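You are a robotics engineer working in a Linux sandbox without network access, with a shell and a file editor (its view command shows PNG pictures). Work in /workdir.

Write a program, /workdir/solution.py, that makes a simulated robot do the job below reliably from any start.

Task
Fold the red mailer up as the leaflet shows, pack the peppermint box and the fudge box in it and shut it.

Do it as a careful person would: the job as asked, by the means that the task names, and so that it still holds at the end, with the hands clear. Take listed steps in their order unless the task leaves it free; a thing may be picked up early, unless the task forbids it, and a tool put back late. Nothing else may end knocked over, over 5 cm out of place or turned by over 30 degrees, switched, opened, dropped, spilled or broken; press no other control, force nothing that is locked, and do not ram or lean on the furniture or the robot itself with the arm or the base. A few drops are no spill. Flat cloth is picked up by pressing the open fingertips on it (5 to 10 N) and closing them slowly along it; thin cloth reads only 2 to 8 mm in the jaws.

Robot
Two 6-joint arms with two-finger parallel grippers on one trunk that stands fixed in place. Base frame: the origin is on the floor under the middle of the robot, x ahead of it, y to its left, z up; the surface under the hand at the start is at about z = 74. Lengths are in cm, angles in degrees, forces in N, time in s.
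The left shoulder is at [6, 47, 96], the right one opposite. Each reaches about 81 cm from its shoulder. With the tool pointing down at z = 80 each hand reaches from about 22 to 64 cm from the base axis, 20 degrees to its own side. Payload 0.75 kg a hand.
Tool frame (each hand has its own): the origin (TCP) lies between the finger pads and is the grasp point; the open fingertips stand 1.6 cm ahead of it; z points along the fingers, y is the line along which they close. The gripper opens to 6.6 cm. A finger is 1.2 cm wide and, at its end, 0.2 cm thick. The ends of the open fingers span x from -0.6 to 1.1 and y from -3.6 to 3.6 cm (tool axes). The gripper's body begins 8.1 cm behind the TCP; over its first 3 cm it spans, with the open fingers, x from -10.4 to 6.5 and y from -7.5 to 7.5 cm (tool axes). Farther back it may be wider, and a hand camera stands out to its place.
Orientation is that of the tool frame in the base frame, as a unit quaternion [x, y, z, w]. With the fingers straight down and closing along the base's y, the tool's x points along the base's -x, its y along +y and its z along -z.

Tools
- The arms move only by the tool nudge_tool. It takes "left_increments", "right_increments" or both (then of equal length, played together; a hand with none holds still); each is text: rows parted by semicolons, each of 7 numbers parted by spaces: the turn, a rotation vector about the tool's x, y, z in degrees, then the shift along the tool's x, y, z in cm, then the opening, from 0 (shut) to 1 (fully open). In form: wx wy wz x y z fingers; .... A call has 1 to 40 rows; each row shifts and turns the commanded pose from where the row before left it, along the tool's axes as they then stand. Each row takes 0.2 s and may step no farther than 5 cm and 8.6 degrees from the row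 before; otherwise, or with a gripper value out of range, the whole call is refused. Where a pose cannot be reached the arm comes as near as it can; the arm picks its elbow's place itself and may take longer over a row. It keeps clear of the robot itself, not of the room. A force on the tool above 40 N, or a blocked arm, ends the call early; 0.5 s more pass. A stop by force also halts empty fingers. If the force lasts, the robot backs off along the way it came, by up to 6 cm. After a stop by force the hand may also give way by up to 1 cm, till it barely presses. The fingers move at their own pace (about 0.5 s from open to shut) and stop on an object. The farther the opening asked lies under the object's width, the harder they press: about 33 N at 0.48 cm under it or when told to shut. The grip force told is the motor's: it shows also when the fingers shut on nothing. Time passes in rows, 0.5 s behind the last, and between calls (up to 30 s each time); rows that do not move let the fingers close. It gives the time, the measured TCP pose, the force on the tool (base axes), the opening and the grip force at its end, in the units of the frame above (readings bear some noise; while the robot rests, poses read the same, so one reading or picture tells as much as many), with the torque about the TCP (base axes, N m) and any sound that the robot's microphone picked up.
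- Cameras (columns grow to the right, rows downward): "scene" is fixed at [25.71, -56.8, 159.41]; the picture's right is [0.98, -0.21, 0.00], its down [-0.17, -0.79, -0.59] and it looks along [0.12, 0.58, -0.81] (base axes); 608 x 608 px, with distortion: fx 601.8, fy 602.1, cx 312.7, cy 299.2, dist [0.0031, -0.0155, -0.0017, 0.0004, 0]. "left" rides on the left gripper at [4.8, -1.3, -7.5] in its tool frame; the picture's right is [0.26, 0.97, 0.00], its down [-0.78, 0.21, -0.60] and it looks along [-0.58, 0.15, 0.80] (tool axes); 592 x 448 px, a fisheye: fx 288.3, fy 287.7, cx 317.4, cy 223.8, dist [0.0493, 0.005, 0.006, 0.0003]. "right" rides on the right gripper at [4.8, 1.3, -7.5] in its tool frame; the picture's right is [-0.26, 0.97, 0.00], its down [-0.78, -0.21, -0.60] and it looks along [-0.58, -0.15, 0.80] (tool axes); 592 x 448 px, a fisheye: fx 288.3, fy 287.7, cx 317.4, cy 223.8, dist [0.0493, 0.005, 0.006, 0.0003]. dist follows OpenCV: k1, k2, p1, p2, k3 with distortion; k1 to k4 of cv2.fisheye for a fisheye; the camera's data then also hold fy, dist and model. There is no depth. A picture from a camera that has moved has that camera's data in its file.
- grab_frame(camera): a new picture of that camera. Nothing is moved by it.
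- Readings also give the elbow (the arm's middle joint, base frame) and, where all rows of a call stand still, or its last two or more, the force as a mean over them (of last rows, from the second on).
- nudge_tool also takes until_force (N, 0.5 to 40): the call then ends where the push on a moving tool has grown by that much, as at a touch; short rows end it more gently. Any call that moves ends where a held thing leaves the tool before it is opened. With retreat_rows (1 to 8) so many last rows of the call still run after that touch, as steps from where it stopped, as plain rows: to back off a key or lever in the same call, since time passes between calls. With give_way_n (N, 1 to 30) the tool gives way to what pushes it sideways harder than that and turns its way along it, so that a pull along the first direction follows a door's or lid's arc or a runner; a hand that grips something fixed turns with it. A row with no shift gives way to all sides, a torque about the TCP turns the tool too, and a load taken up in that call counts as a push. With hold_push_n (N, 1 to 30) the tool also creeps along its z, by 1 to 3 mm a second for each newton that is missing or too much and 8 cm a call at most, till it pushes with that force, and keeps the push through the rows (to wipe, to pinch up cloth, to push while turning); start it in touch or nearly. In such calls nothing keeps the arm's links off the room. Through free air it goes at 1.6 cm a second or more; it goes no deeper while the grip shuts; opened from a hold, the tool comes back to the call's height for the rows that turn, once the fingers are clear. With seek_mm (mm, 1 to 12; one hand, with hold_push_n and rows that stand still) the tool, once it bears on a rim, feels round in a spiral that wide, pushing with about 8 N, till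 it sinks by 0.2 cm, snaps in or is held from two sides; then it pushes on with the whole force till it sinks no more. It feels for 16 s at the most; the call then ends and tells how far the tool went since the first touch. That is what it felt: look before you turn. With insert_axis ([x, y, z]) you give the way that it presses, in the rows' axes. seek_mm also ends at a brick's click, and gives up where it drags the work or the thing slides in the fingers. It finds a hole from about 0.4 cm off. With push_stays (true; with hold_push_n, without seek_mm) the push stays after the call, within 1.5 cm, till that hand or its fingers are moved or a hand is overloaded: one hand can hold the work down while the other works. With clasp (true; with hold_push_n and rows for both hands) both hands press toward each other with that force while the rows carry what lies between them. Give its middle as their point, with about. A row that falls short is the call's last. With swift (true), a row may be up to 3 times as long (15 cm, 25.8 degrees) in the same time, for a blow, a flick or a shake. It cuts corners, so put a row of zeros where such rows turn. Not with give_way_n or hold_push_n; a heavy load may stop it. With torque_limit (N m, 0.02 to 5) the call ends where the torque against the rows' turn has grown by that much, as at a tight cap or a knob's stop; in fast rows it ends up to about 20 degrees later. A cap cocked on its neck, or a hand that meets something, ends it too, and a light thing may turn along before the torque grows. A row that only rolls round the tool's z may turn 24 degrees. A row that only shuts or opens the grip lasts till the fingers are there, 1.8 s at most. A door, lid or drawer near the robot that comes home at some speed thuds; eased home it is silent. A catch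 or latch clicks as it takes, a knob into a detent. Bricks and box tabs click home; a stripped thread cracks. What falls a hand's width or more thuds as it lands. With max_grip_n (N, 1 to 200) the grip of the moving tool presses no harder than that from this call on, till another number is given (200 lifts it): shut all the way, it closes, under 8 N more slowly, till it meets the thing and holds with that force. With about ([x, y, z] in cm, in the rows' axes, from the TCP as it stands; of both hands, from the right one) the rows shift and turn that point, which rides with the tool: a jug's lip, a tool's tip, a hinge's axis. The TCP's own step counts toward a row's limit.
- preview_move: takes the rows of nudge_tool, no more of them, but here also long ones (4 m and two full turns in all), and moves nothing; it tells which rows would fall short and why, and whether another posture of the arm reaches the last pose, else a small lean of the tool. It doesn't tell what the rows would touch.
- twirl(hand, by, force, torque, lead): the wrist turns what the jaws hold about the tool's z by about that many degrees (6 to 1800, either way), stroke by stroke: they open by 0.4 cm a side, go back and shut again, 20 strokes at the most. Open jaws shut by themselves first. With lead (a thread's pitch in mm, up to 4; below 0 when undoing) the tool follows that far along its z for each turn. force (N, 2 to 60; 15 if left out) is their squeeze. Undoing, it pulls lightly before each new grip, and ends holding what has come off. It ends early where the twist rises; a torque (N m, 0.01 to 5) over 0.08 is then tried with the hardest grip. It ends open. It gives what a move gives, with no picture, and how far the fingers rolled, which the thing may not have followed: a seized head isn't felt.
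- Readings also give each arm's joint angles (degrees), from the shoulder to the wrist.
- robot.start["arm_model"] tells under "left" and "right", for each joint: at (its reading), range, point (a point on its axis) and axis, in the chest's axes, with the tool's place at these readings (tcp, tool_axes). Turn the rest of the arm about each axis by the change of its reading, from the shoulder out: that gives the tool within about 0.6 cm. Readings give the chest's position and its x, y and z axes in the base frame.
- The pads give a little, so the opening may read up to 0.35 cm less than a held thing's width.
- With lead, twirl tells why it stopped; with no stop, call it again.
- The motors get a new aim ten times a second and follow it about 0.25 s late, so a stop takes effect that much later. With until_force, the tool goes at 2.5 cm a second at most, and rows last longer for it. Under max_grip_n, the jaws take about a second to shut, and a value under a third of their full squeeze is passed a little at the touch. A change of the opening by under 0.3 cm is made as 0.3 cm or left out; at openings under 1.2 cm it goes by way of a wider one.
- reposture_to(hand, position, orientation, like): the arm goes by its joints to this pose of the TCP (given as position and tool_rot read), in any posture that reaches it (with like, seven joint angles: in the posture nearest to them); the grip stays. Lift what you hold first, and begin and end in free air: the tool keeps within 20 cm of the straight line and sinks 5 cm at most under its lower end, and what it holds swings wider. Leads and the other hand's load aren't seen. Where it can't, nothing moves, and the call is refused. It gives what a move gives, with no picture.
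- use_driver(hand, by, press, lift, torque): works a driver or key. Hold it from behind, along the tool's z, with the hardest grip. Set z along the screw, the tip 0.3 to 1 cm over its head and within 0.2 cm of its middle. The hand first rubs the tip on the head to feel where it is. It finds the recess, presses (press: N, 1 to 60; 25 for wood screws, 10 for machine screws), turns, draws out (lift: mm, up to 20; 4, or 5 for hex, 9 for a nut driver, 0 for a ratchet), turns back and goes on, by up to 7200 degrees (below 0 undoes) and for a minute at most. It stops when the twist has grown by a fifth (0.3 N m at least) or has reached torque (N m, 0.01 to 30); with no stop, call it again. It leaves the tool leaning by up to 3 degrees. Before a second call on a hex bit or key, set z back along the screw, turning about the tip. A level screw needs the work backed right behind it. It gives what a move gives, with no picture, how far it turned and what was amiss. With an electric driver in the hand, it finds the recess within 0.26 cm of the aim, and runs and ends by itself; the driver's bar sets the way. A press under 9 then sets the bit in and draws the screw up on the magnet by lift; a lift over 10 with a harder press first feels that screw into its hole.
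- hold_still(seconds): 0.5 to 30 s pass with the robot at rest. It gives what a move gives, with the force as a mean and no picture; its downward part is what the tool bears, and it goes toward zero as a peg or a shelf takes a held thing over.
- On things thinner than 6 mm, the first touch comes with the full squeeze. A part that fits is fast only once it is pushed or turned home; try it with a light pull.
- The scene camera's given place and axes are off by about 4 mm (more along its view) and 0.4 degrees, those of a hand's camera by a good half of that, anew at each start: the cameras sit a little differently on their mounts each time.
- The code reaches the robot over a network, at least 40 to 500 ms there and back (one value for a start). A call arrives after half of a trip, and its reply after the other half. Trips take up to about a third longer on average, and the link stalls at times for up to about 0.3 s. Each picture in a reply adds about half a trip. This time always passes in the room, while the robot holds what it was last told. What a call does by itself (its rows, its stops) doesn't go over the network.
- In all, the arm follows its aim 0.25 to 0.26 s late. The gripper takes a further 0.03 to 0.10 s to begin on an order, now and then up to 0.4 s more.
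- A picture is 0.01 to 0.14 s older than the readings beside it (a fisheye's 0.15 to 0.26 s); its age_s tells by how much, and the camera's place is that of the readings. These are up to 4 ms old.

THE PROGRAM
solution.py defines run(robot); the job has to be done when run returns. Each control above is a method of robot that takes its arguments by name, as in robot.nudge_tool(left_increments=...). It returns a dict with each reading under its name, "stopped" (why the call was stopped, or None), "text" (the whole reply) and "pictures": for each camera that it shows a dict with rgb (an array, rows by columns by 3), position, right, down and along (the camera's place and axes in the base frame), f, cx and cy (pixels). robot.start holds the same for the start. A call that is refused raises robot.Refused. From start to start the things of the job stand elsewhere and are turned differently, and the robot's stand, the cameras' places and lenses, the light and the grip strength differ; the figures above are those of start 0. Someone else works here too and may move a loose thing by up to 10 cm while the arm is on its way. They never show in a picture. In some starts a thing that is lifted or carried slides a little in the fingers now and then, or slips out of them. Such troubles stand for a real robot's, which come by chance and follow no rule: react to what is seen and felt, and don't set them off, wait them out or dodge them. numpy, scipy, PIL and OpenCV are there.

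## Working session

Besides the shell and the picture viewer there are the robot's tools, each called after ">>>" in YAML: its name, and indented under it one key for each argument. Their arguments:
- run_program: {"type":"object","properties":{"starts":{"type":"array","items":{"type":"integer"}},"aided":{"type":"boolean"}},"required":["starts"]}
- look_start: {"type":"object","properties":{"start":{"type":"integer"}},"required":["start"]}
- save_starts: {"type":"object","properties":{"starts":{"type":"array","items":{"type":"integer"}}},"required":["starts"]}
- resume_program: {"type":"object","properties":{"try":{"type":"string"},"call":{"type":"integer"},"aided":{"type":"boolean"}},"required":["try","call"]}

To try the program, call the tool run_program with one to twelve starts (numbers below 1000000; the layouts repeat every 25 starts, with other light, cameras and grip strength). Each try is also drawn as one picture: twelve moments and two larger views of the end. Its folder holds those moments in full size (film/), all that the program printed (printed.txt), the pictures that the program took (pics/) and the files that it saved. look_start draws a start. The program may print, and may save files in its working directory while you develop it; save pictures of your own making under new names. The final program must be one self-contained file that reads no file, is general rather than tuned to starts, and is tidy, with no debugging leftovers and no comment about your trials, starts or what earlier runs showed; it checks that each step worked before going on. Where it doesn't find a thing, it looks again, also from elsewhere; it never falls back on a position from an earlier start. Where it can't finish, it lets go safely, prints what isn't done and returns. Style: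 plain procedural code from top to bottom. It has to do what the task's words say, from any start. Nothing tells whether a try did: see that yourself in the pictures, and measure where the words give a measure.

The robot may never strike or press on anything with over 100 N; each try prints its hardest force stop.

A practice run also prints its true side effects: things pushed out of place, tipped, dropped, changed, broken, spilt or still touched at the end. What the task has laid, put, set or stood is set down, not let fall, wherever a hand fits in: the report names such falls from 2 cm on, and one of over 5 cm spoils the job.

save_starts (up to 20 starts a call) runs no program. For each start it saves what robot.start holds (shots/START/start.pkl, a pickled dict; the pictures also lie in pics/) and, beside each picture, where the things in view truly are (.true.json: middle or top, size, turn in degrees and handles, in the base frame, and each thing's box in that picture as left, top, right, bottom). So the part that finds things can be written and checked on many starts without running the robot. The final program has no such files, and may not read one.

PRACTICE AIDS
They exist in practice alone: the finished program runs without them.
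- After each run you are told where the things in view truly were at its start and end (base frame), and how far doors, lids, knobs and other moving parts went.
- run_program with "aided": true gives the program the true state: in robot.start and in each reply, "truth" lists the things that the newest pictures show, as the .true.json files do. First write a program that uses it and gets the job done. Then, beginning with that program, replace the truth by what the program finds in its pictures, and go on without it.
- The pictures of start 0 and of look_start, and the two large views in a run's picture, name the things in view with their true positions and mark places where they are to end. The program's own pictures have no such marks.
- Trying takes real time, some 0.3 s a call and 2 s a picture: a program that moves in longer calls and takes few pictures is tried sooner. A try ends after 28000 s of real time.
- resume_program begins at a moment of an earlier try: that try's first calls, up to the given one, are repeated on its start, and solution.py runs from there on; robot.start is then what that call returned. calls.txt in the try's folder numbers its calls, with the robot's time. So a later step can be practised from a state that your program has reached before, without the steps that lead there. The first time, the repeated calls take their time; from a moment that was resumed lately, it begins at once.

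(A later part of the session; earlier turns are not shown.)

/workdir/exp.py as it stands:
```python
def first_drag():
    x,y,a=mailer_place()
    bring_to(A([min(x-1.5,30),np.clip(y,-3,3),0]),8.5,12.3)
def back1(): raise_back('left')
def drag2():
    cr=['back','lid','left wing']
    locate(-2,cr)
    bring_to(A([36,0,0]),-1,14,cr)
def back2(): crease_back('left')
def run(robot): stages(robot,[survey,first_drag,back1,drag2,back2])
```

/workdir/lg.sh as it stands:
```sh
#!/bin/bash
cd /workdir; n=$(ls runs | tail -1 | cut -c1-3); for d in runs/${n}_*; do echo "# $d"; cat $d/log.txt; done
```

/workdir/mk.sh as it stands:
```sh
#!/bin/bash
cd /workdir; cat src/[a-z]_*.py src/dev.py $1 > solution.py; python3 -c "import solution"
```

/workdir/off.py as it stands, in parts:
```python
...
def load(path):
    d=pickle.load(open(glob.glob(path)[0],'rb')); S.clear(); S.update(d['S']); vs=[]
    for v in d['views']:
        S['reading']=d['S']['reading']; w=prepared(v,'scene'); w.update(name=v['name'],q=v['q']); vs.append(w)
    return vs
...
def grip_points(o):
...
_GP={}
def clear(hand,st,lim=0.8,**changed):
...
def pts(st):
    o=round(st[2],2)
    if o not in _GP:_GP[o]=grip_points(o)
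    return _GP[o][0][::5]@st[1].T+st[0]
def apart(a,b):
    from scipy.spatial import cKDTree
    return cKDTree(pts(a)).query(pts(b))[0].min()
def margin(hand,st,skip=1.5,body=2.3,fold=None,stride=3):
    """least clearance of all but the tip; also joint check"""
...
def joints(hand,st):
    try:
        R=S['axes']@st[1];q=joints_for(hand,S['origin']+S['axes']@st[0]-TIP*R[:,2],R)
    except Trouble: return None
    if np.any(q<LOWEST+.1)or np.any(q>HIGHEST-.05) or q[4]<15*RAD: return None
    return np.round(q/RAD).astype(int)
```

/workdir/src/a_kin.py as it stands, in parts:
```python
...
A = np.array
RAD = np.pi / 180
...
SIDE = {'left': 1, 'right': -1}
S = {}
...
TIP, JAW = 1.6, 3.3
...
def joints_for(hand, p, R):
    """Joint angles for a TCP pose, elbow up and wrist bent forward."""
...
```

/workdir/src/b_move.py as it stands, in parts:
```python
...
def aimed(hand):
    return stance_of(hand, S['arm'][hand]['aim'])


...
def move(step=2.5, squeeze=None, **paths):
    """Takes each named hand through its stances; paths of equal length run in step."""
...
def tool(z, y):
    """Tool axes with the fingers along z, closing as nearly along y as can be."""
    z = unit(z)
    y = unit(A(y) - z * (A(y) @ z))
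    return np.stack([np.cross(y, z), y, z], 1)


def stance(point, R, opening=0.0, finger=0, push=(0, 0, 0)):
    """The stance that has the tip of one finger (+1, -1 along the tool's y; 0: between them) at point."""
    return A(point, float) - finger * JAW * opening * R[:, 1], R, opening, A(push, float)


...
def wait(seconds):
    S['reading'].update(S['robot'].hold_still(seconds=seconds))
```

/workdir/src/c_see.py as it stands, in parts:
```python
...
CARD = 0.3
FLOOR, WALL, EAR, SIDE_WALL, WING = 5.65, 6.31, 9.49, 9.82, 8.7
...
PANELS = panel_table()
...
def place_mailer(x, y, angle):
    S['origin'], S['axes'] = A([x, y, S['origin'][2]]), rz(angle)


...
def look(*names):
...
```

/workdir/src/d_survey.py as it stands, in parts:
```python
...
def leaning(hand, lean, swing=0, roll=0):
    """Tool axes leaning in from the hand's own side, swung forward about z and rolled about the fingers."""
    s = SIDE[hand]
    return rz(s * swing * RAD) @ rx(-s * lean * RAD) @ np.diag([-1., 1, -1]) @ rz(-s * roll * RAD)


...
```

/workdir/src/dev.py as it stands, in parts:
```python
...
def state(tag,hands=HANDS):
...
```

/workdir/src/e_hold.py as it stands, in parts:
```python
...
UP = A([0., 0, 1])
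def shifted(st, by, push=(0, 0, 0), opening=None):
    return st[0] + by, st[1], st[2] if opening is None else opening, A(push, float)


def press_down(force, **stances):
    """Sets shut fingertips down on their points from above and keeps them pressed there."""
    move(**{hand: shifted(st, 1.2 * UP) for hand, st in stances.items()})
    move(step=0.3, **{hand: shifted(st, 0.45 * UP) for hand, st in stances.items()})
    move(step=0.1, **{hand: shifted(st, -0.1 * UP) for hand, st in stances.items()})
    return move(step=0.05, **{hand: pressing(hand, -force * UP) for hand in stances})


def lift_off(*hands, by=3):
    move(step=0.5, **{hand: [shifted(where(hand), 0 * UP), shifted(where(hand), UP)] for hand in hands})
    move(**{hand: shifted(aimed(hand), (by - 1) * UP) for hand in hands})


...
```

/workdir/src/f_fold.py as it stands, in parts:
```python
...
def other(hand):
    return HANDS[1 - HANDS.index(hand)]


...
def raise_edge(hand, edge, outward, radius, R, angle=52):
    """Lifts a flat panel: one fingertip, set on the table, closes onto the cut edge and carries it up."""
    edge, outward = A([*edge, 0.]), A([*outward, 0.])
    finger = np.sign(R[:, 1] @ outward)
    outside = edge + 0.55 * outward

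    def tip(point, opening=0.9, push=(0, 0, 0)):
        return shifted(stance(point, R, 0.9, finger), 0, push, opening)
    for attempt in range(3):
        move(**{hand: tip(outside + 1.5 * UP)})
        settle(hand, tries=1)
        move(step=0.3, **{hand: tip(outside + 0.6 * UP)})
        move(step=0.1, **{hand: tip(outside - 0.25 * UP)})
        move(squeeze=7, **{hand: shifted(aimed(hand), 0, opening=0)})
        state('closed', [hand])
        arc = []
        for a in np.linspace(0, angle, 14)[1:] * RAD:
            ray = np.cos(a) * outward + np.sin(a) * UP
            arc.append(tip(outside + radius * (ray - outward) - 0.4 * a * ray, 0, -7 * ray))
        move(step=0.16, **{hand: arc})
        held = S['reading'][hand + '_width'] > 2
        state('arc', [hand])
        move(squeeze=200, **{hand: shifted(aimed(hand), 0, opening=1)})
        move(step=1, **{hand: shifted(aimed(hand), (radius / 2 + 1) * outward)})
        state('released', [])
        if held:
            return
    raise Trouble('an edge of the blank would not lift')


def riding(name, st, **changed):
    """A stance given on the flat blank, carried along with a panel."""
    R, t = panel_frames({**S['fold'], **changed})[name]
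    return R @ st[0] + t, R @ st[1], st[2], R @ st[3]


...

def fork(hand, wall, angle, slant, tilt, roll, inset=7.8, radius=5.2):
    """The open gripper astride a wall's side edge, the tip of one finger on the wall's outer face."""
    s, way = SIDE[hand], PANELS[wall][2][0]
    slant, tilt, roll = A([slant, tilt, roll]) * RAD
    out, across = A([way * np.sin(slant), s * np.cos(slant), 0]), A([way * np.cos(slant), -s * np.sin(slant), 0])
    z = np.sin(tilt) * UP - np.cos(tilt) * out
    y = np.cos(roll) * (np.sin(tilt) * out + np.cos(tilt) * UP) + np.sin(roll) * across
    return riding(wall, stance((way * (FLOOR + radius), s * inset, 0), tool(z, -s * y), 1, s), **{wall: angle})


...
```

```bash
cd /workdir
python3 - <<'EOF'
s=open('/workdir/src/f_fold.py').read()
i=s.index("def fork(")
s=s[:i]+'''def fork(hand, wall, angle, opening, slant, tilt, roll, inset=8.2, radius=5.2):
    """The gripper astride a wall's side edge, the tip of one finger on the wall's outer face."""
    s, way = SIDE[hand], PANELS[wall][2][0]
    slant, tilt, roll = A([slant, tilt, roll]) * RAD
    out, across = A([way * np.sin(slant), s * np.cos(slant), 0]), A([way * np.cos(slant), -s * np.sin(slant), 0])
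    z = np.sin(tilt) * UP - np.cos(tilt) * out
    y = np.cos(roll) * (np.sin(tilt) * out + np.cos(tilt) * UP) + np.sin(roll) * across
    return riding(wall, stance((way * (FLOOR + radius), s * inset, 0), tool(z, -s * y), opening, s), **{wall: angle})


def crease_back(hand):
    s, start = SIDE[hand], S['fold']['back']
    move(**{other(hand): stance([0, -s * 24, 14], leaning(other(hand), 20), 1)})
    first = fork(hand, 'back', start + 8, 1, 30, 0, 0)
    first = shifted(first, s * 1.8 * first[1][:, 1])
    move(**{hand: [shifted(first, -9 * first[1][:, 2] + 5 * UP), shifted(first, -8 * first[1][:, 2])]})
    move(step=1.2, **{hand: first})
    state('forked')
    move(step=0.5, **{hand: fork(hand, 'back', start + 8, 0, 30, 0, 0)})
    look('scene'); state('clamped')
    for a, b in ((start + 8, 90), (90, 130)):
        move(step=1, **{hand: [fork(hand, 'back', angle, 0, 30, 0, 0) for angle in np.linspace(a, b, 9)]})
        look('scene'); state('turned %d' % b)
    keys = A([(130, 0, 30, 0, 0), (131, 0.4, 30, 4, 0), (132, 1, 25, 25, 0), (138, 1, 14, 60, 8), (150, 1, 5, 80, 13), (166, 1, 0, 92, 15)])
    for a, b in zip(keys, keys[1:]):
        move(step=0.5, **{hand: [fork(hand, 'back', *k) for k in np.linspace(a, b, 7)[1:]]})
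        look('scene'); state('pushed %d' % b[0])
    wait(3)
    move(step=1, **{hand: [fork(hand, 'back', *k) for k in np.linspace(keys[-1], (100, 1, 20, 55, 0), 12)]})
    move(step=1, **{hand: fork(hand, 'back', 70, 1, 30, 25, 0)})
    move(step=1.2, **{hand: shifted(aimed(hand), -9 * aimed(hand)[1][:, 2])})
    S['fold']['back'] = 88
    look('scene'); state('let go')


'''
s=s.replace("- 0.4 * a * ray, 0, -7 * ray))","- 0.2 * a * ray, 0, -6 * ray))")
open('/workdir/src/f_fold.py','w').write(s)
EOF
./mk.sh exp.py; cat > t.py <<'EOF'
from off import *
load('runs/019_start7/v_locate*')
place_mailer(36,0,0)
for k in ((55,0,30,0,0),(90,0,30,0,0),(115,0,30,0,0),(130, 0, 30, 0, 0), (131, 0.4, 30, 4, 0), (132, 1, 25, 25, 0), (138, 1, 14, 60, 8)):
    st=fork('left','back',*k); print(k,clear('left',st,1.,back=k[0]),np.round(pts(st)[:,2].min(),1))
EOF
python3 t.py
```

```text
(55, 0, 30, 0, 0) B -0.1(f+1 d1.8); L -0.1(f+1 d1.2); lbe -0.1(f+1 d4.2); lw -0.1(f+1 d8.5); q[24, 55, 80, 76, 69, -92] 2.1
(90, 0, 30, 0, 0) B -0.1(f+1 d1.8); L -0.1(f+1 d1.2); lbe -0.1(f+1 d4.2); lw -0.1(f+1 d8.5); q[29, 41, 105, 95, 49, -139] 4.2
(115, 0, 30, 0, 0) B -0.1(f+1 d1.8); L -0.1(f+1 d1.2); lbe -0.1(f+1 d4.2); lw -0.1(f+1 d8.5); q[35, 38, 118, 126, 47, 174] BAD 2.9
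(130, 0, 30, 0, 0) B -0.1(f+1 d1.8); L -0.1(f+1 d1.2); lbe -0.1(f+1 d4.2); lw -0.1(f+1 d8.5); li 0.8(rail d9.7); q[38, 40, 123, 143, 54, 147] 1.6
(131, 0.4, 30, 4, 0) B -0.0(f+1 d0.2); L 0.1(f+1 d1.2); lbe 0.1(f+1 d1.2); lw 0.1(f+1 d1.5); li 0.5(rail d9.7); table 0.8(rail d9.7); q[38, 40, 124, 140, 52, 148] 1.3
(132, 1, 25, 25, 0) B 0.0(f+1 d0.0); L 0.4(f+1 d0.8); lbe 0.4(f+1 d1.0); lw 0.4(f+1 d1.0); lo 0.3(f-1 d0.0); table 0.6(f-1 d0.0); q[33, 39, 115, 98, 47, 177] BAD 0.7
(138, 1, 14, 60, 8) B -0.0(f+1 d0.0); L 0.6(f+1 d0.2); lbe 0.9(f+1 d0.8); lw 0.9(f+1 d0.5); q[32, 45, 86, 46, 68, -140] 2.5
```

```bash
cd /workdir && cat > t.py <<'EOF'
from off import *
load('runs/019_start7/v_locate*')
place_mailer(36,0,0)
def fl(st): return (st[0],st[1]@np.diag([-1,-1,1]),*st[2:])
import off
L,N=grip_points(0);B=L[~np.char.startswith(N,'f')]
for r,v in ((5.2,8.2),(4.5,10.5),(4.8,11.5),(8,8)):
  for psi in (20,30,40,50):
    s='r%.1f v%.1f psi%d '%(r,v,psi)
    for b in (55,125,135):
        st=fl(fork('left','back',b,0,psi,0,0,v,r));P=B@st[1].T+st[0]
        R=S['axes']@st[1];q=np.round(joints_for('left',S['origin']+S['axes']@st[0]-TIP*R[:,2],R)/RAD).astype(int)
        s+='| z%.1f q%d,%d,%d,%d '%(P[:,2].min(),q[1],q[3],q[4],q[5])
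    off._GP[0]=(B,N[~np.char.startswith(N,'f')])
    print(s,[c for c in clear('left',st,2,back=135).split('; ') if c[:2] in('lw','L ','T ','lb')])
EOF
python3 t.py
```

```text
r5.2 v8.2 psi20 | z-2.3 q56,89,70,77 | z-2.1 q44,130,62,-23 | z-2.3 q46,136,66,-37  ['lw 0.2(cam d9.0)']
r5.2 v8.2 psi30 | z-0.4 q55,76,69,88 | z-0.2 q39,138,51,-25 | z-0.7 q41,148,57,-41  ['lw 0.0(cam d9.6)']
r5.2 v8.2 psi40 | z1.6 q55,64,71,99 | z1.8 q34,148,38,-29 | z1.1 q37,162,47,-47  ['lw -0.0(rail d10.3)']
r5.2 v8.2 psi50 | z3.7 q57,53,76,109 | z3.9 q31,164,25,-38 | z2.5 q34,-179,36,-58  ['L 0.1(cam d9.0)', 'T 1.2(cam d9.6)', 'lw 0.0(rail d10.9)']
r4.5 v10.5 psi20 | z-2.9 q55,88,72,74 | z-2.7 q45,127,64,-24 | z-2.8 q47,133,68,-38  []
r4.5 v10.5 psi30 | z-1.0 q54,76,70,85 | z-0.8 q39,135,53,-26 | z-1.2 q42,145,59,-42  ['lw 0.8(cam d9.0)']
r4.5 v10.5 psi40 | z1.1 q54,64,71,95 | z1.2 q34,145,41,-29 | z0.6 q37,159,49,-47  ['lw 0.0(cam d9.0)']
r4.5 v10.5 psi50 | z3.1 q55,53,75,105 | z3.3 q31,160,28,-37 | z2.0 q34,177,39,-56  ['lw 0.0(cam d10.2)']
r4.8 v11.5 psi20 | z-2.6 q55,87,72,74 | z-2.5 q44,125,65,-25 | z-2.6 q46,131,69,-39  []
r4.8 v11.5 psi30 | z-0.7 q53,75,71,84 | z-0.5 q38,134,54,-26 | z-1.0 q41,143,60,-42  ['lw 1.8(cam d9.0)']
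r4.8 v11.5 psi40 | z1.3 q53,63,72,95 | z1.5 q33,144,42,-29 | z0.8 q36,158,51,-47  ['lw 0.5(cam d9.0)']
r4.8 v11.5 psi50 | z3.4 q55,52,76,104 | z3.5 q29,158,28,-37 | z2.2 q33,175,40,-56  ['lw 0.0(cam d9.0)']
r8.0 v8.0 psi20 | z-0.0 q54,87,71,82 | z0.2 q39,131,61,-23 | z-0.3 q42,139,66,-38  ['lw 0.8(cam d9.0)']
r8.0 v8.0 psi30 | z1.9 q54,74,71,93 | z2.1 q34,139,49,-24 | z1.3 q37,151,56,-41  ['lw 0.3(cam d9.0)']
r8.0 v8.0 psi40 | z3.9 q55,62,74,103 | z4.1 q29,150,36,-28 | z3.1 q32,166,45,-48  ['lw 0.6(rail d9.7)']
r8.0 v8.0 psi50 | z6.0 q58,52,80,113 | z6.2 q26,166,22,-39 | z4.5 q29,-174,35,-60  ['L 1.3(cam d9.0)', 'T 0.5(cam d9.0)', 'lw 0.5(rail d9.7)']
```

```bash
cd /workdir && cat > t.py <<'EOF'
from off import *
load('runs/019_start7/v_locate*')
place_mailer(35.5,0,0)
res=[]
g=fork('left','back',132,1,13,62,8)
for lean in (15,25,35,45):
  for swing in (0,30,60,90):
    for roll in range(-150,181,30):
        st=stance([-11,5,.4],leaning('right',lean,swing,roll)); q=joints('right',st)
        if q is None: continue
        m=min(margin('right',st,skip=6,body=0.5,fold={'back':b,'lid':4,'left wing':20},stride=5) for b in (120,135,))
        res.append((round(float(m),1),lean,swing,roll,q.tolist()))
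res.sort(reverse=True)
for r in res[:12]: print(r, round(apart(g,stance([-11,5,.4],leaning('right',*r[1:4]))),1))
EOF
python3 t.py
```

```text
(-0.1, 45, 0, 0, [63, 41, 104, 112, 20, -43]) 9.8
(-0.1, 35, 0, 0, [65, 41, 98, 60, 16, 10]) 8.8
(-0.1, 25, 0, 0, [67, 42, 90, 22, 26, 48]) 7.7
(-0.1, 25, 0, -60, [67, 42, 90, 22, 26, -12]) 6.9
(-0.1, 25, 0, -150, [67, 42, 90, 22, 26, -102]) 10.0
(-0.1, 15, 0, 0, [68, 46, 80, 8, 41, 63]) 6.7
(-0.1, 15, 0, -30, [68, 46, 80, 8, 41, 33]) 5.4
(-0.1, 15, 0, -60, [68, 46, 80, 8, 41, 3]) 5.6
(-0.1, 15, 0, -150, [68, 46, 80, 8, 41, -87]) 9.0
(-0.3, 35, 0, 30, [65, 41, 98, 60, 16, 40]) 10.7
(-0.3, 35, 0, -60, [65, 41, 98, 60, 16, -50]) 8.6
(-0.3, 35, 0, -150, [65, 41, 98, 60, 16, -140]) 11.2
```

```bash
cd /workdir && cat > t.py <<'EOF'
from off import *
load('runs/019_start7/v_locate*')
place_mailer(35.5,0,0)
g=fork('left','back',128,1,15,55,6)
for p,l,sw,ro in (((-11,4),25,0,-150),((-11,4),25,30,90),((-11,4),30,45,60),((-11,4),30,45,-90),((-11,4),25,80,0),((-11,4),25,80,90),((-11,4),35,30,100),((-11,0),45,0,0),((-11,0),45,15,60)):
    st=stance([*p,.4],leaning('right',l,sw,ro))
    print(p,l,sw,ro,'; '.join(c for c in clear('right',st,3,back=128,lid=4).split('; ') if c[:2] not in('F ','ta','rf','lf')),round(apart(g,st),1))
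EOF
python3 t.py
```

```text
(-11, 4) 25 0 -150 L -0.1(rail d12.7); T -0.1(body d20.0); platform 0.9(big); q[66, 41, 93, 24, 25, -104] 11.0
(-11, 4) 25 30 90 L 0.1(rail d12.7); T 0.1(rail d12.7); platform -1.9(big); q[72, 40, 94, -14, 21, -156] 12.5
(-11, 4) 30 45 60 L 1.7(rail d10.3); T 0.8(rail d12.7); platform -3.3(rail); q[76, 41, 96, -42, 23, -143] 12.8
(-11, 4) 30 45 -90 L 1.2(big d10.0); T -0.1(big d15.0); platform -2.4(cam); q[76, 41, 96, -42, 23, 67] 11.1
(-11, 4) 25 80 0 L 2.3(rail d9.7); T 1.2(rail d12.7); platform -3.0(rail); q[79, 48, 79, -32, 49, 179] BAD 12.0
(-11, 4) 25 80 90 T 2.2(cam d12.5); platform -3.9(big); q[79, 48, 79, -32, 49, -91] 12.1
(-11, 4) 35 30 100 L 2.0(rail d12.7); T 1.6(cam d12.5); platform -3.8(big); q[73, 39, 103, -61, 8, -98] 13.0
(-11, 0) 45 0 0 B 2.3(big d10.0); L -0.1(big d15.0); T 0.7(big d15.0); rbe 2.6(big d10.0); rw -0.1(big d15.0); ro 2.7(rail d9.7); platform 1.0(cam); q[60, 37, 115, 121, 25, -56] 14.6
(-11, 0) 45 15 60 L 1.1(rail d12.7); T 0.8(rail d12.7); rw 1.4(rail d12.7); ro 2.1(big d10.0); platform -2.2(rail); q[66, 36, 118, 161, 20, -18] 15.7
```

```bash
cd /workdir && cat > t.py <<'EOF'
from off import *
load('runs/019_start7/v_locate*')
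for psi,v in ((30,8.2),(45,10.5)):
 for x,y,a in ((36,0,0),(36,0,-20),(36,0,-40),(36,6,-30),(42,0,-20),(42,5,-35),(30,0,-30),(36,-6,-30)):
    place_mailer(x,y,a*RAD);s='psi%d %d,%d,%d '%(psi,x,y,a)
    for b in (55,100,120,135):
        st=fork('left','back',b,0,psi,0,0,v,5)
        try:
            R=S['axes']@st[1];q=np.round(joints_for('left',S['origin']+S['axes']@st[0]-TIP*R[:,2],R)/RAD).astype(int)
            s+='| q%d,%d,%d,%d '%(q[1],q[3],q[4],q[5])
        except Trouble: s+='| far'
    print(s)
EOF
python3 t.py
```

```text
psi30 36,0,0 | q55,76,69,-92 | q39,106,46,-158 | q38,132,48,164 | q42,148,57,139 
psi30 36,0,-20 | q81,64,94,-70 | q49,77,60,-139 | q46,95,55,-175 | q47,110,57,158 
psi30 36,0,-40 | far| q67,61,82,-125 | q58,72,71,-158 | q57,83,68,177 
psi30 36,6,-30 | far| q52,66,72,-139 | q48,79,65,-172 | q49,91,65,163 
psi30 42,0,-20 | far| q58,70,65,-129 | q52,86,57,-164 | q52,101,57,169 
psi30 42,5,-35 | far| q70,60,86,-124 | q60,70,74,-157 | q58,80,71,179 
psi30 30,0,-30 | q78,62,97,-74 | q49,73,64,-142 | q45,90,59,-176 | q46,103,61,158 
psi30 36,-6,-30 | far| q63,67,68,-124 | q56,83,58,-159 | q55,97,57,174 
psi45 36,0,0 | q54,58,74,-79 | q32,88,32,-139 | q30,141,30,161 | q34,168,44,129 
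psi45 36,0,-20 | far| q43,62,50,-127 | q38,93,39,-171 | q39,122,43,151 
psi45 36,0,-40 | far| q59,49,73,-121 | q49,67,56,-156 | q48,86,53,173 
psi45 36,6,-30 | far| q45,54,62,-132 | q40,77,50,-169 | q40,98,51,158 
psi45 42,0,-20 | far| q51,55,57,-119 | q44,81,41,-159 | q44,109,42,163 
psi45 42,5,-35 | far| q61,47,77,-121 | q51,64,59,-156 | q49,83,55,175 
psi45 30,0,-30 | far| q42,60,54,-131 | q37,88,43,-173 | q38,114,47,151 
psi45 36,-6,-30 | far| q56,52,61,-115 | q47,76,43,-154 | q46,103,41,169 
```

```bash
cd /workdir && python3 - <<'EOF'
s=open('/workdir/src/f_fold.py').read()
i=s.index("def crease_back(")
s=s[:i]+'''def crease_back(hand):
    s, start, helper = SIDE[hand], S['fold']['back'], other(hand)
    press_down(12, **{helper: stance([-1, -s * 17.3, CARD + 0.05], leaning(helper, 28, 0, -90), 1)})
    keys = A([(30, 25, 5, 0), (50, 25, 10, 0), (75, 25, 20, -5), (95, 22, 35, -8), (115, 18, 48, 0), (135, 10, 65, 0),
              (150, 5, 80, 0), (170, 0, 92, 0)])

    def at(angle):
        return fork(hand, 'back', angle, 1, *[np.interp(angle, keys[:, 0], column) for column in keys.T[1:]], 7.5, 8)
    first = shifted(at(start), s * 1.0 * at(start)[1][:, 1])
    move(**{hand: [shifted(first, -9 * first[1][:, 2] + 5 * UP), shifted(first, -8 * first[1][:, 2])]})
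    move(step=1.2, **{hand: first})
    state('forked')
    for a, b in ((start, 90), (90, 125), (125, 150), (150, 168)):
        move(step=1, **{hand: [at(angle) for angle in np.linspace(a, b, 7)]})
        look('scene'); state('pushed %d' % b)
    wait(3)
    move(step=1, **{hand: [at(angle) for angle in np.linspace(168, 70, 16)]})
    move(step=1.2, **{hand: shifted(aimed(hand), -9 * aimed(hand)[1][:, 2])})
    lift_off(helper)
    S['fold']['back'] = 88
    look('scene'); state('let go')


'''
open('/workdir/src/f_fold.py','w').write(s)
EOF
./mk.sh exp.py; cat > t.py <<'EOF'
from off import *
load('runs/019_start7/v_locate*')
place_mailer(35.5,0,0)
keys = A([(30, 25, 5, 0), (50, 25, 10, 0), (75, 25, 20, -5), (95, 22, 35, -8), (115, 18, 48, 0), (135, 10, 65, 0),(150, 5, 80, 0), (170, 0, 92, 0)])
h=stance([-1, -17.3, CARD + 0.05], leaning('right', 28, 0, -90), 1);print(h[1])
for b in (45,75,95,115,135,150,168):
    st=fork('left','back',b,1,*[np.interp(b, keys[:, 0], column) for column in keys.T[1:]],7.5,8); print(b,clear('left',st,1.,back=b,**{'left wing':20}),np.round(pts(st)[:,2].min(),1),'|',clear('right',h,2,back=b).split('; ri')[0][:60])
print(clear('right',h,2))
EOF
python3 t.py
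```

```text
[[-0.   -1.    0.  ]
 [-0.88  0.    0.47]
 [-0.47  0.   -0.88]]
45 L -0.0(f+1 d0.0); lw 0.2(f+1 d1.0); q[23, 59, 72, 81, 84, -82] 2.7 | ro 0.8(f+1 d0.0); rt 0.3(f+1 d0.0)
75 L -0.0(f+1 d0.0); lw 0.4(f+1 d1.0); q[25, 50, 85, 76, 80, -116] 5.2 | ro 0.8(f+1 d0.0); rt 0.3(f+1 d0.0)
95 L -0.1(f+1 d0.0); lw 0.7(f+1 d1.0); q[26, 50, 84, 68, 82, -133] 5.3 | ro 0.8(f+1 d0.0); rt 0.3(f+1 d0.0)
115 L -0.0(f+1 d0.0); lw -0.1(f-1 d3.2); q[29, 47, 85, 59, 79, -138] 6.0 | rw 0.0(big d10.0); ro 0.8(f+1 d0.0); rt 0.3(f+1 d0.0)
135 L 0.0(f+1 d0.0); lw 0.5(f-1 d1.2); q[34, 46, 82, 44, 77, -146] 4.3 | ro 0.8(f+1 d0.0); rt 0.3(f+1 d0.0)
150 L 0.0(f+1 d0.0); q[40, 44, 80, 27, 74, -144] 3.3 | ro 0.8(f+1 d0.0); rt 0.3(f+1 d0.0)
168 L -0.0(f+1 d0.0); q[49, 41, 85, 10, 63, -136] 2.0 | rbe 2.0(f-1 d0.0); ro 0.8(f+1 d0.0); rt 0.3(f+1 d0.0)
ro 0.8(f+1 d0.0); rt 0.3(f+1 d0.0); ri -0.1(f+1 d0.2); table 0.1(f-1 d0.0); q[34, 29, 121, 62, 26, -111]
```

```bash
cd /workdir && sed -i 's/leaning(helper, 28, 0, -90)/leaning(helper, 28, 0, 90)/; s/(95, 22, 35, -8), (115, 18, 48, 0), (135, 10, 65, 0),/(95, 18, 35, -12), (115, 10, 48, -12), (135, 0, 65, -12),/; s/(150, 5, 80, 0), (170, 0, 92, 0)/(150, 0, 80, -10), (170, 0, 92, -5)/' src/f_fold.py && ./mk.sh exp.py && sed -i 's/28, 0, -90/28, 0, 90/; s/(95, 22, 35, -8), (115, 18, 48, 0), (135, 10, 65, 0),/(95, 18, 35, -12), (115, 10, 48, -12), (135, 0, 65, -12),/; s/(150, 5, 80, 0), (170, 0, 92, 0)/(150, 0, 80, -10), (170, 0, 92, -5)/; s/(45,75,95,115,135,150,168)/(95,105,115,125,135,150,168)/' t.py && python3 t.py
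```

```text
[[-0.    1.    0.  ]
 [ 0.88  0.    0.47]
 [ 0.47  0.   -0.88]]
95 L -0.1(f+1 d0.0); lw 0.7(f+1 d1.5); q[25, 52, 83, 71, 84, -142] 4.2 | ro 0.8(f+1 d0.0); rt 0.3(f+1 d0.0)
105 L -0.1(f+1 d0.0); lw 0.8(f+1 d1.2); q[26, 52, 82, 67, 85, -150] 3.8 | rw 1.6(cam d9.0); ro 0.8(f+1 d0.0); rt 0.3(f+1 d0.0)
115 L -0.1(f+1 d0.0); lw 0.9(f+1 d1.0); q[28, 52, 81, 61, 84, -158] 3.8 | rw 1.5(cam d9.0); ro 0.8(f+1 d0.0); rt 0.3(f+1 d0.0)
125 L -0.1(f+1 d0.0); lbe 1.0(f-1 d4.0); lw 0.9(f+1 d1.0); q[30, 52, 78, 54, 84, -163] 3.6 | rw 1.5(cam d9.0); ro 0.8(f+1 d0.0); rt 0.3(f+1 d0.0)
135 L -0.0(f+1 d0.0); lbe 0.4(f-1 d3.0); q[33, 51, 76, 45, 82, -168] 2.7 | rw 1.8(cam d9.0); ro 0.8(f+1 d0.0); rt 0.3(f+1 d0.0)
150 L -0.0(f+1 d0.0); lbe 0.8(f-1 d1.5); q[40, 46, 77, 28, 76, -159] 2.5 | ro 0.8(f+1 d0.0); rt 0.3(f+1 d0.0)
168 L -0.0(f+1 d0.0); q[49, 41, 84, 9, 63, -142] 1.8 | rbe 2.0(f+1 d0.0); ro 0.8(f+1 d0.0); rt 0.3(f+1 d0.0)
ro 0.8(f+1 d0.0); rt 0.3(f+1 d0.0); ri -0.1(f+1 d0.2); table 0.1(f-1 d0.0); q[34, 29, 121, 62, 26, 69]
```

```bash
cd /workdir && sed -i 's/(95, 18, 35, -12), (115, 10, 48, -12), (135, 0, 65, -12),/(95, 18, 38, -12), (115, 10, 58, -10), (135, 4, 76, -2),/; s/(150, 0, 80, -10), (170, 0, 92, -5)/(150, 0, 85, 3), (170, 0, 90, 5)/' src/f_fold.py t.py && ./mk.sh exp.py && python3 t.py | cut -d'|' -f1 | tail -8
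```

```text
95 L -0.1(f+1 d0.0); lw 0.8(f+1 d1.2); q[25, 54, 79, 69, 87, -139] 4.2 
105 L -0.1(f+1 d0.0); lw 0.9(f+1 d1.0); q[27, 56, 74, 62, 91, -145] 4.1 
115 L -0.0(f+1 d0.0); q[29, 56, 69, 54, 93, -149] 4.5 
125 L -0.0(f+1 d0.0); q[32, 55, 68, 46, 93, -148] 5.0 
135 L -0.0(f+1 d0.0); q[36, 53, 67, 36, 90, -147] 4.6 
150 L -0.0(f+1 d0.0); q[42, 47, 74, 24, 80, -143] 3.7 
168 L -0.0(f+1 d0.0); q[49, 40, 87, 11, 61, -132] 1.9 
ro 0.8(f+1 d0.0); rt 0.3(f+1 d0.0); ri -0.1(f+1 d0.2); table 0.1(f-1 d0.0); q[34, 29, 121, 62, 26, 69]
```

>>> resume_program:
  try: "025_start7"
  call: 101
  aided: true

```text
start 7: the program ran to its end; ended at 217 s after 26 calls; force stops 0; side effects: none; picture: runs/026_start7/film.png
truly, at the start (base frame, cm): red mailer middle [35.3, -4.2, 74.1], turned -81.0 degrees; peppermint box middle [45.3, 26.8, 74.8], turned -57.0 degrees; red mailer inside top [35.7, -4.2, 74.3], turned -81.0 degrees; fudge box middle [53.4, -30.3, 74.9], turned 10.0 degrees; red mailer right wall top middle [38.0, -20.5, 74.1], turned to 0.0 degrees (shut 90.0, open 0.0); red mailer right inner wall middle [38.6, -23.9, 74.1], turned to 0.0 degrees (shut 90.0, open 0.0); red mailer right outer wall middle [37.4, -17.1, 74.1], turned to -0.0 degrees (shut 90.0, open 0.0); red mailer right front ear middle [28.7, -17.5, 74.1], turned to -0.0 degrees (shut 90.0, open 0.0); red mailer right back ear middle [45.8, -14.7, 74.1], turned to 0.0 degrees (shut 90.0, open 0.0); red mailer left front ear middle [24.8, 6.2, 74.1], turned to -0.0 degrees (shut 90.0, open 0.0); red mailer left wall top middle [32.6, 12.0, 74.1], turned to 0.0 degrees (shut 90.0, open 0.0); red mailer left outer wall middle [33.2, 8.6, 74.1], turned to -0.0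 degrees (shut 90.0, open 0.0); red mailer left inner wall middle [32.0, 15.4, 74.1], turned to 0.0 degrees (shut 90.0, open 0.0); red mailer front wall middle [26.6, -5.7, 74.1], turned to 0.0 degrees (shut 90.0, open 0.0); red mailer left back ear middle [41.9, 9.0, 74.1], turned to 0.0 degrees (shut 90.0, open 0.0); red mailer back wall middle [44.0, -2.8, 74.1], turned to -0.0 degrees (shut 90.0, open 0.0)
truly, at the end (base frame, cm): red mailer middle [35.3, -0.2, 74.2], turned -88.0 degrees; peppermint box middle [45.3, 26.8, 74.8], turned -57.0 degrees; red mailer inside top [35.7, -0.1, 74.3], turned -88.0 degrees; fudge box middle [53.4, -30.3, 74.9], turned 10.0 degrees; red mailer right wall top middle [36.0, -16.6, 74.2], turned to -0.5 degrees (shut 90.0, open 0.0); red mailer right inner wall middle [36.2, -20.0, 74.2], turned to 0.5 degrees (shut 90.0, open 0.0); red mailer right outer wall middle [35.9, -13.1, 74.2], turned to 0.0 degrees (shut 90.0, open 0.0); red mailer left lid wing middle [42.1, 11.1, 85.9], turned to 18.0 degrees (shut 90.0, open 0.0); red mailer right back ear middle [42.6, -11.8, 77.0], turned to -12.6 degrees (shut 90.0, open 0.0); red mailer left back ear middle [41.6, 12.1, 77.0], turned to -12.6 degrees (shut 90.0, open 0.0); red mailer right front ear middle [27.2, -12.5, 74.3], turned to 1.2 degrees (shut 90.0, open 0.0); red mailer right lid wing middle [43.7, -10.8, 85.8], turned to 0.1 degrees (shut 90.0, open 0.0); red mailer left wall top middle [34.6, 16.3, 74.2], turned to 0.2 degrees (shut 90.0, open 0.0); red mailer left inner wall middle [34.5, 19.7, 74.2], turned to -0.0 degrees (shut 90.0, open 0.0); red mailer left outer wall middle [34.8, 12.8, 74.2], turned to 0.0 degrees (shut 90.0, open 0.0); red mailer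 lid middle [43.2, 0.2, 85.7], turned to 0.8 degrees (shut 90.0, open 0.0)
truly, parts that move: red mailer right wall top turns from 90 (shut) to 0 (open) degrees: 0 at the start, -0.5 to 0.4 on the way, -0.5 at the end; red mailer right inner wall turns from 90 (shut) to 0 (open) degrees: 0 at the start, 0 to 0.7 on the way, 0.5 at the end; red mailer right outer wall turns from 90 (shut) to 0 (open) degrees: -0 at the start, -0.2 to 3 on the way, 0 at the end; red mailer right front ear turns from 90 (shut) to 0 (open) degrees: -0 at the start, -0 to 2.7 on the way, 1.2 at the end; red mailer right back ear turns from 90 (shut) to 0 (open) degrees: 0 at the start, -27.8 to 0.1 on the way, -12.6 at the end; red mailer left front ear turns from 90 (shut) to 0 (open) degrees: -0 at the start, -0 to -0 on the way, 0 at the end; red mailer left wall top turns from 90 (shut) to 0 (open) degrees: 0 at the start, 0 to 0.2 on the way, 0.2 at the end; red mailer left outer wall turns from 90 (shut) to 0 (open) degrees: -0 at the start, -0 to -0 on the way, 0 at the end
```

```bash
cd /workdir && ./lg.sh
```

```text
# runs/026_start7
forked M(0.2,0.0,0.2,y0,t0) B=47 lw=19 rbe=-1 rfe=1 |l 9.7,7.7,7.3 e-0.2,-0.1,-0.2 f13 |r -0.5,-17.1,0.6 e0.1,0.0,-0.1 f15 
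pushed 90 M(0.1,0.0,0.4,y1,t1) B=88 lw=19 rbe=-1 rfe=1 |l 3.2,9.3,8.2 e0.1,-0.0,-0.0 f16 |r -0.5,-17.1,0.6 e0.1,0.1,-0.1 f14 
pushed 125 M(-0.2,0.1,0.1,y1,t0) L=1 lw=19 rbe=-1 rfe=1 |l 0.4,10.5,6.2 e0.3,-0.0,0.1 f6 |r -0.5,-17.1,0.6 e0.1,0.1,-0.1 f13 
pushed 150 M(-0.2,0.1,0.1,y1,t0) lbe=-7 lw=19 rbe=-7 rfe=1 |l -0.9,10.7,4.9 e0.6,-0.1,0.8 f19 |r -0.5,-17.1,0.5 e0.1,0.1,-0.1 f13 
pushed 168 M(-0.2,0.1,0.1,y1,t0) lbe=-24 lw=19 rbe=-24 rfe=1 |l -1.5,10.6,4.2 e0.9,-0.2,2.2 f13 |r -0.5,-17.1,0.5 e0.2,0.1,-0.1 f13 
let go M(-0.2,-0.0,0.2,y1,t0) lbe=-13 lw=18 rbe=-13 rfe=1 |l 9.4,16.1,11.3 e-0.1,-0.2,-0.0 f8 |r -0.4,-17.2,3.7 e0.0,-0.1,0.1 f12 
== back2 done, call 127, t=217 M(-0.2,-0.0,0.2,y1,t0) lbe=-13 lw=18 rbe=-13 rfe=1 |l 9.5,16.1,11.4 e-0.0,-0.2,0.1 f7 |r -0.4,-17.2,3.7 e0.0,-0.1,0.1 f12 
```

```bash
cd /workdir
cat > t.py <<'EOF'
from off import *
load('runs/019_start7/v_locate*')
def grip(hand,b,e,psi):
    s=SIDE[hand]; w=hand+' front ear'
    return riding(w,stance((-9.2,s*(EAR+2.8),.15),tool([np.sin(psi*RAD),-s*np.cos(psi*RAD),0],[0,0,-s])),front=b,**{w:e})
for x,y in ((36,0),(41,0)):
  place_mailer(x,y,0)
  for psi in (15,30):
   for b,e in ((0,43),(30,40),(60,25),(85,5),(100,-18),(70,-3)):
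    g=grip('left',b,e,psi); print(x,psi,b,e,'; '.join(c for c in clear('left',g,2,front=b,back=85,**{'left front ear':e,'left wing':18}).split('; ') if c[:3] not in('lfe','F 1','F 0')))
EOF
python3 t.py
```

```text
36 15 0 43 table 1.8(f+1 d0.0); platform 0.3(cam); q[53, 28, 141, 159, 38, -98]
36 15 30 40 q[39, 28, 129, 100, 40, -33]
36 15 60 25 li -0.0(big d10.0); table -1.2(big d10.0); q[30, 39, 123, 96, 61, -10]
36 15 85 5 li 0.3(big d10.0); table -3.8(big d10.0); q[29, 45, 128, 113, 72, 2]
36 15 100 -18 table -3.3(big d10.0); q[39, 42, 139, 144, 73, 10]
36 15 70 -3 li 0.6(big d10.0); table -4.6(big d10.0); q[35, 47, 136, 133, 79, -23]
36 30 0 43 table 1.3(rail d9.7); platform -2.1(cam); q[65, 31, 142, -165, 48, -117]
36 30 30 40 q[48, 23, 135, 132, 26, -53]
36 30 60 25 q[36, 30, 129, 103, 44, -9]
36 30 85 5 table -0.4(big d10.0); q[33, 34, 131, 111, 53, 11]
36 30 100 -18 table 0.2(big d10.0); q[40, 31, 138, 136, 48, 21]
36 30 70 -3 table -1.4(big d10.0); platform 1.4(rail); q[41, 35, 141, 144, 59, -20]
41 15 0 43 table 1.8(f+1 d0.0); q[45, 30, 134, 146, 34, -91]
41 15 30 40 q[34, 32, 120, 89, 42, -24]
41 15 60 25 li -0.0(big d10.0); table -1.2(big d10.0); q[26, 42, 113, 89, 62, -2]
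41 15 85 5 li 0.3(big d10.0); table -3.8(big d10.0); q[25, 46, 119, 106, 70, 10]
41 15 100 -18 table -3.3(big d10.0); q[32, 42, 131, 136, 67, 15]
41 15 70 -3 li 0.6(big d10.0); table -4.6(big d10.0); q[29, 47, 128, 126, 74, -16]
41 30 0 43 table 1.3(rail d9.7); platform 1.7(body); q[55, 32, 137, -176, 43, -116] BAD
41 30 30 40 q[41, 26, 128, 114, 26, -41]
41 30 60 25 q[31, 33, 120, 92, 45, 0]
41 30 85 5 table -0.4(big d10.0); q[28, 37, 121, 102, 52, 19]
41 30 100 -18 table 0.2(big d10.0); q[34, 33, 129, 125, 46, 29]
41 30 70 -3 table -1.4(big d10.0); q[34, 36, 133, 134, 55, -13]
```

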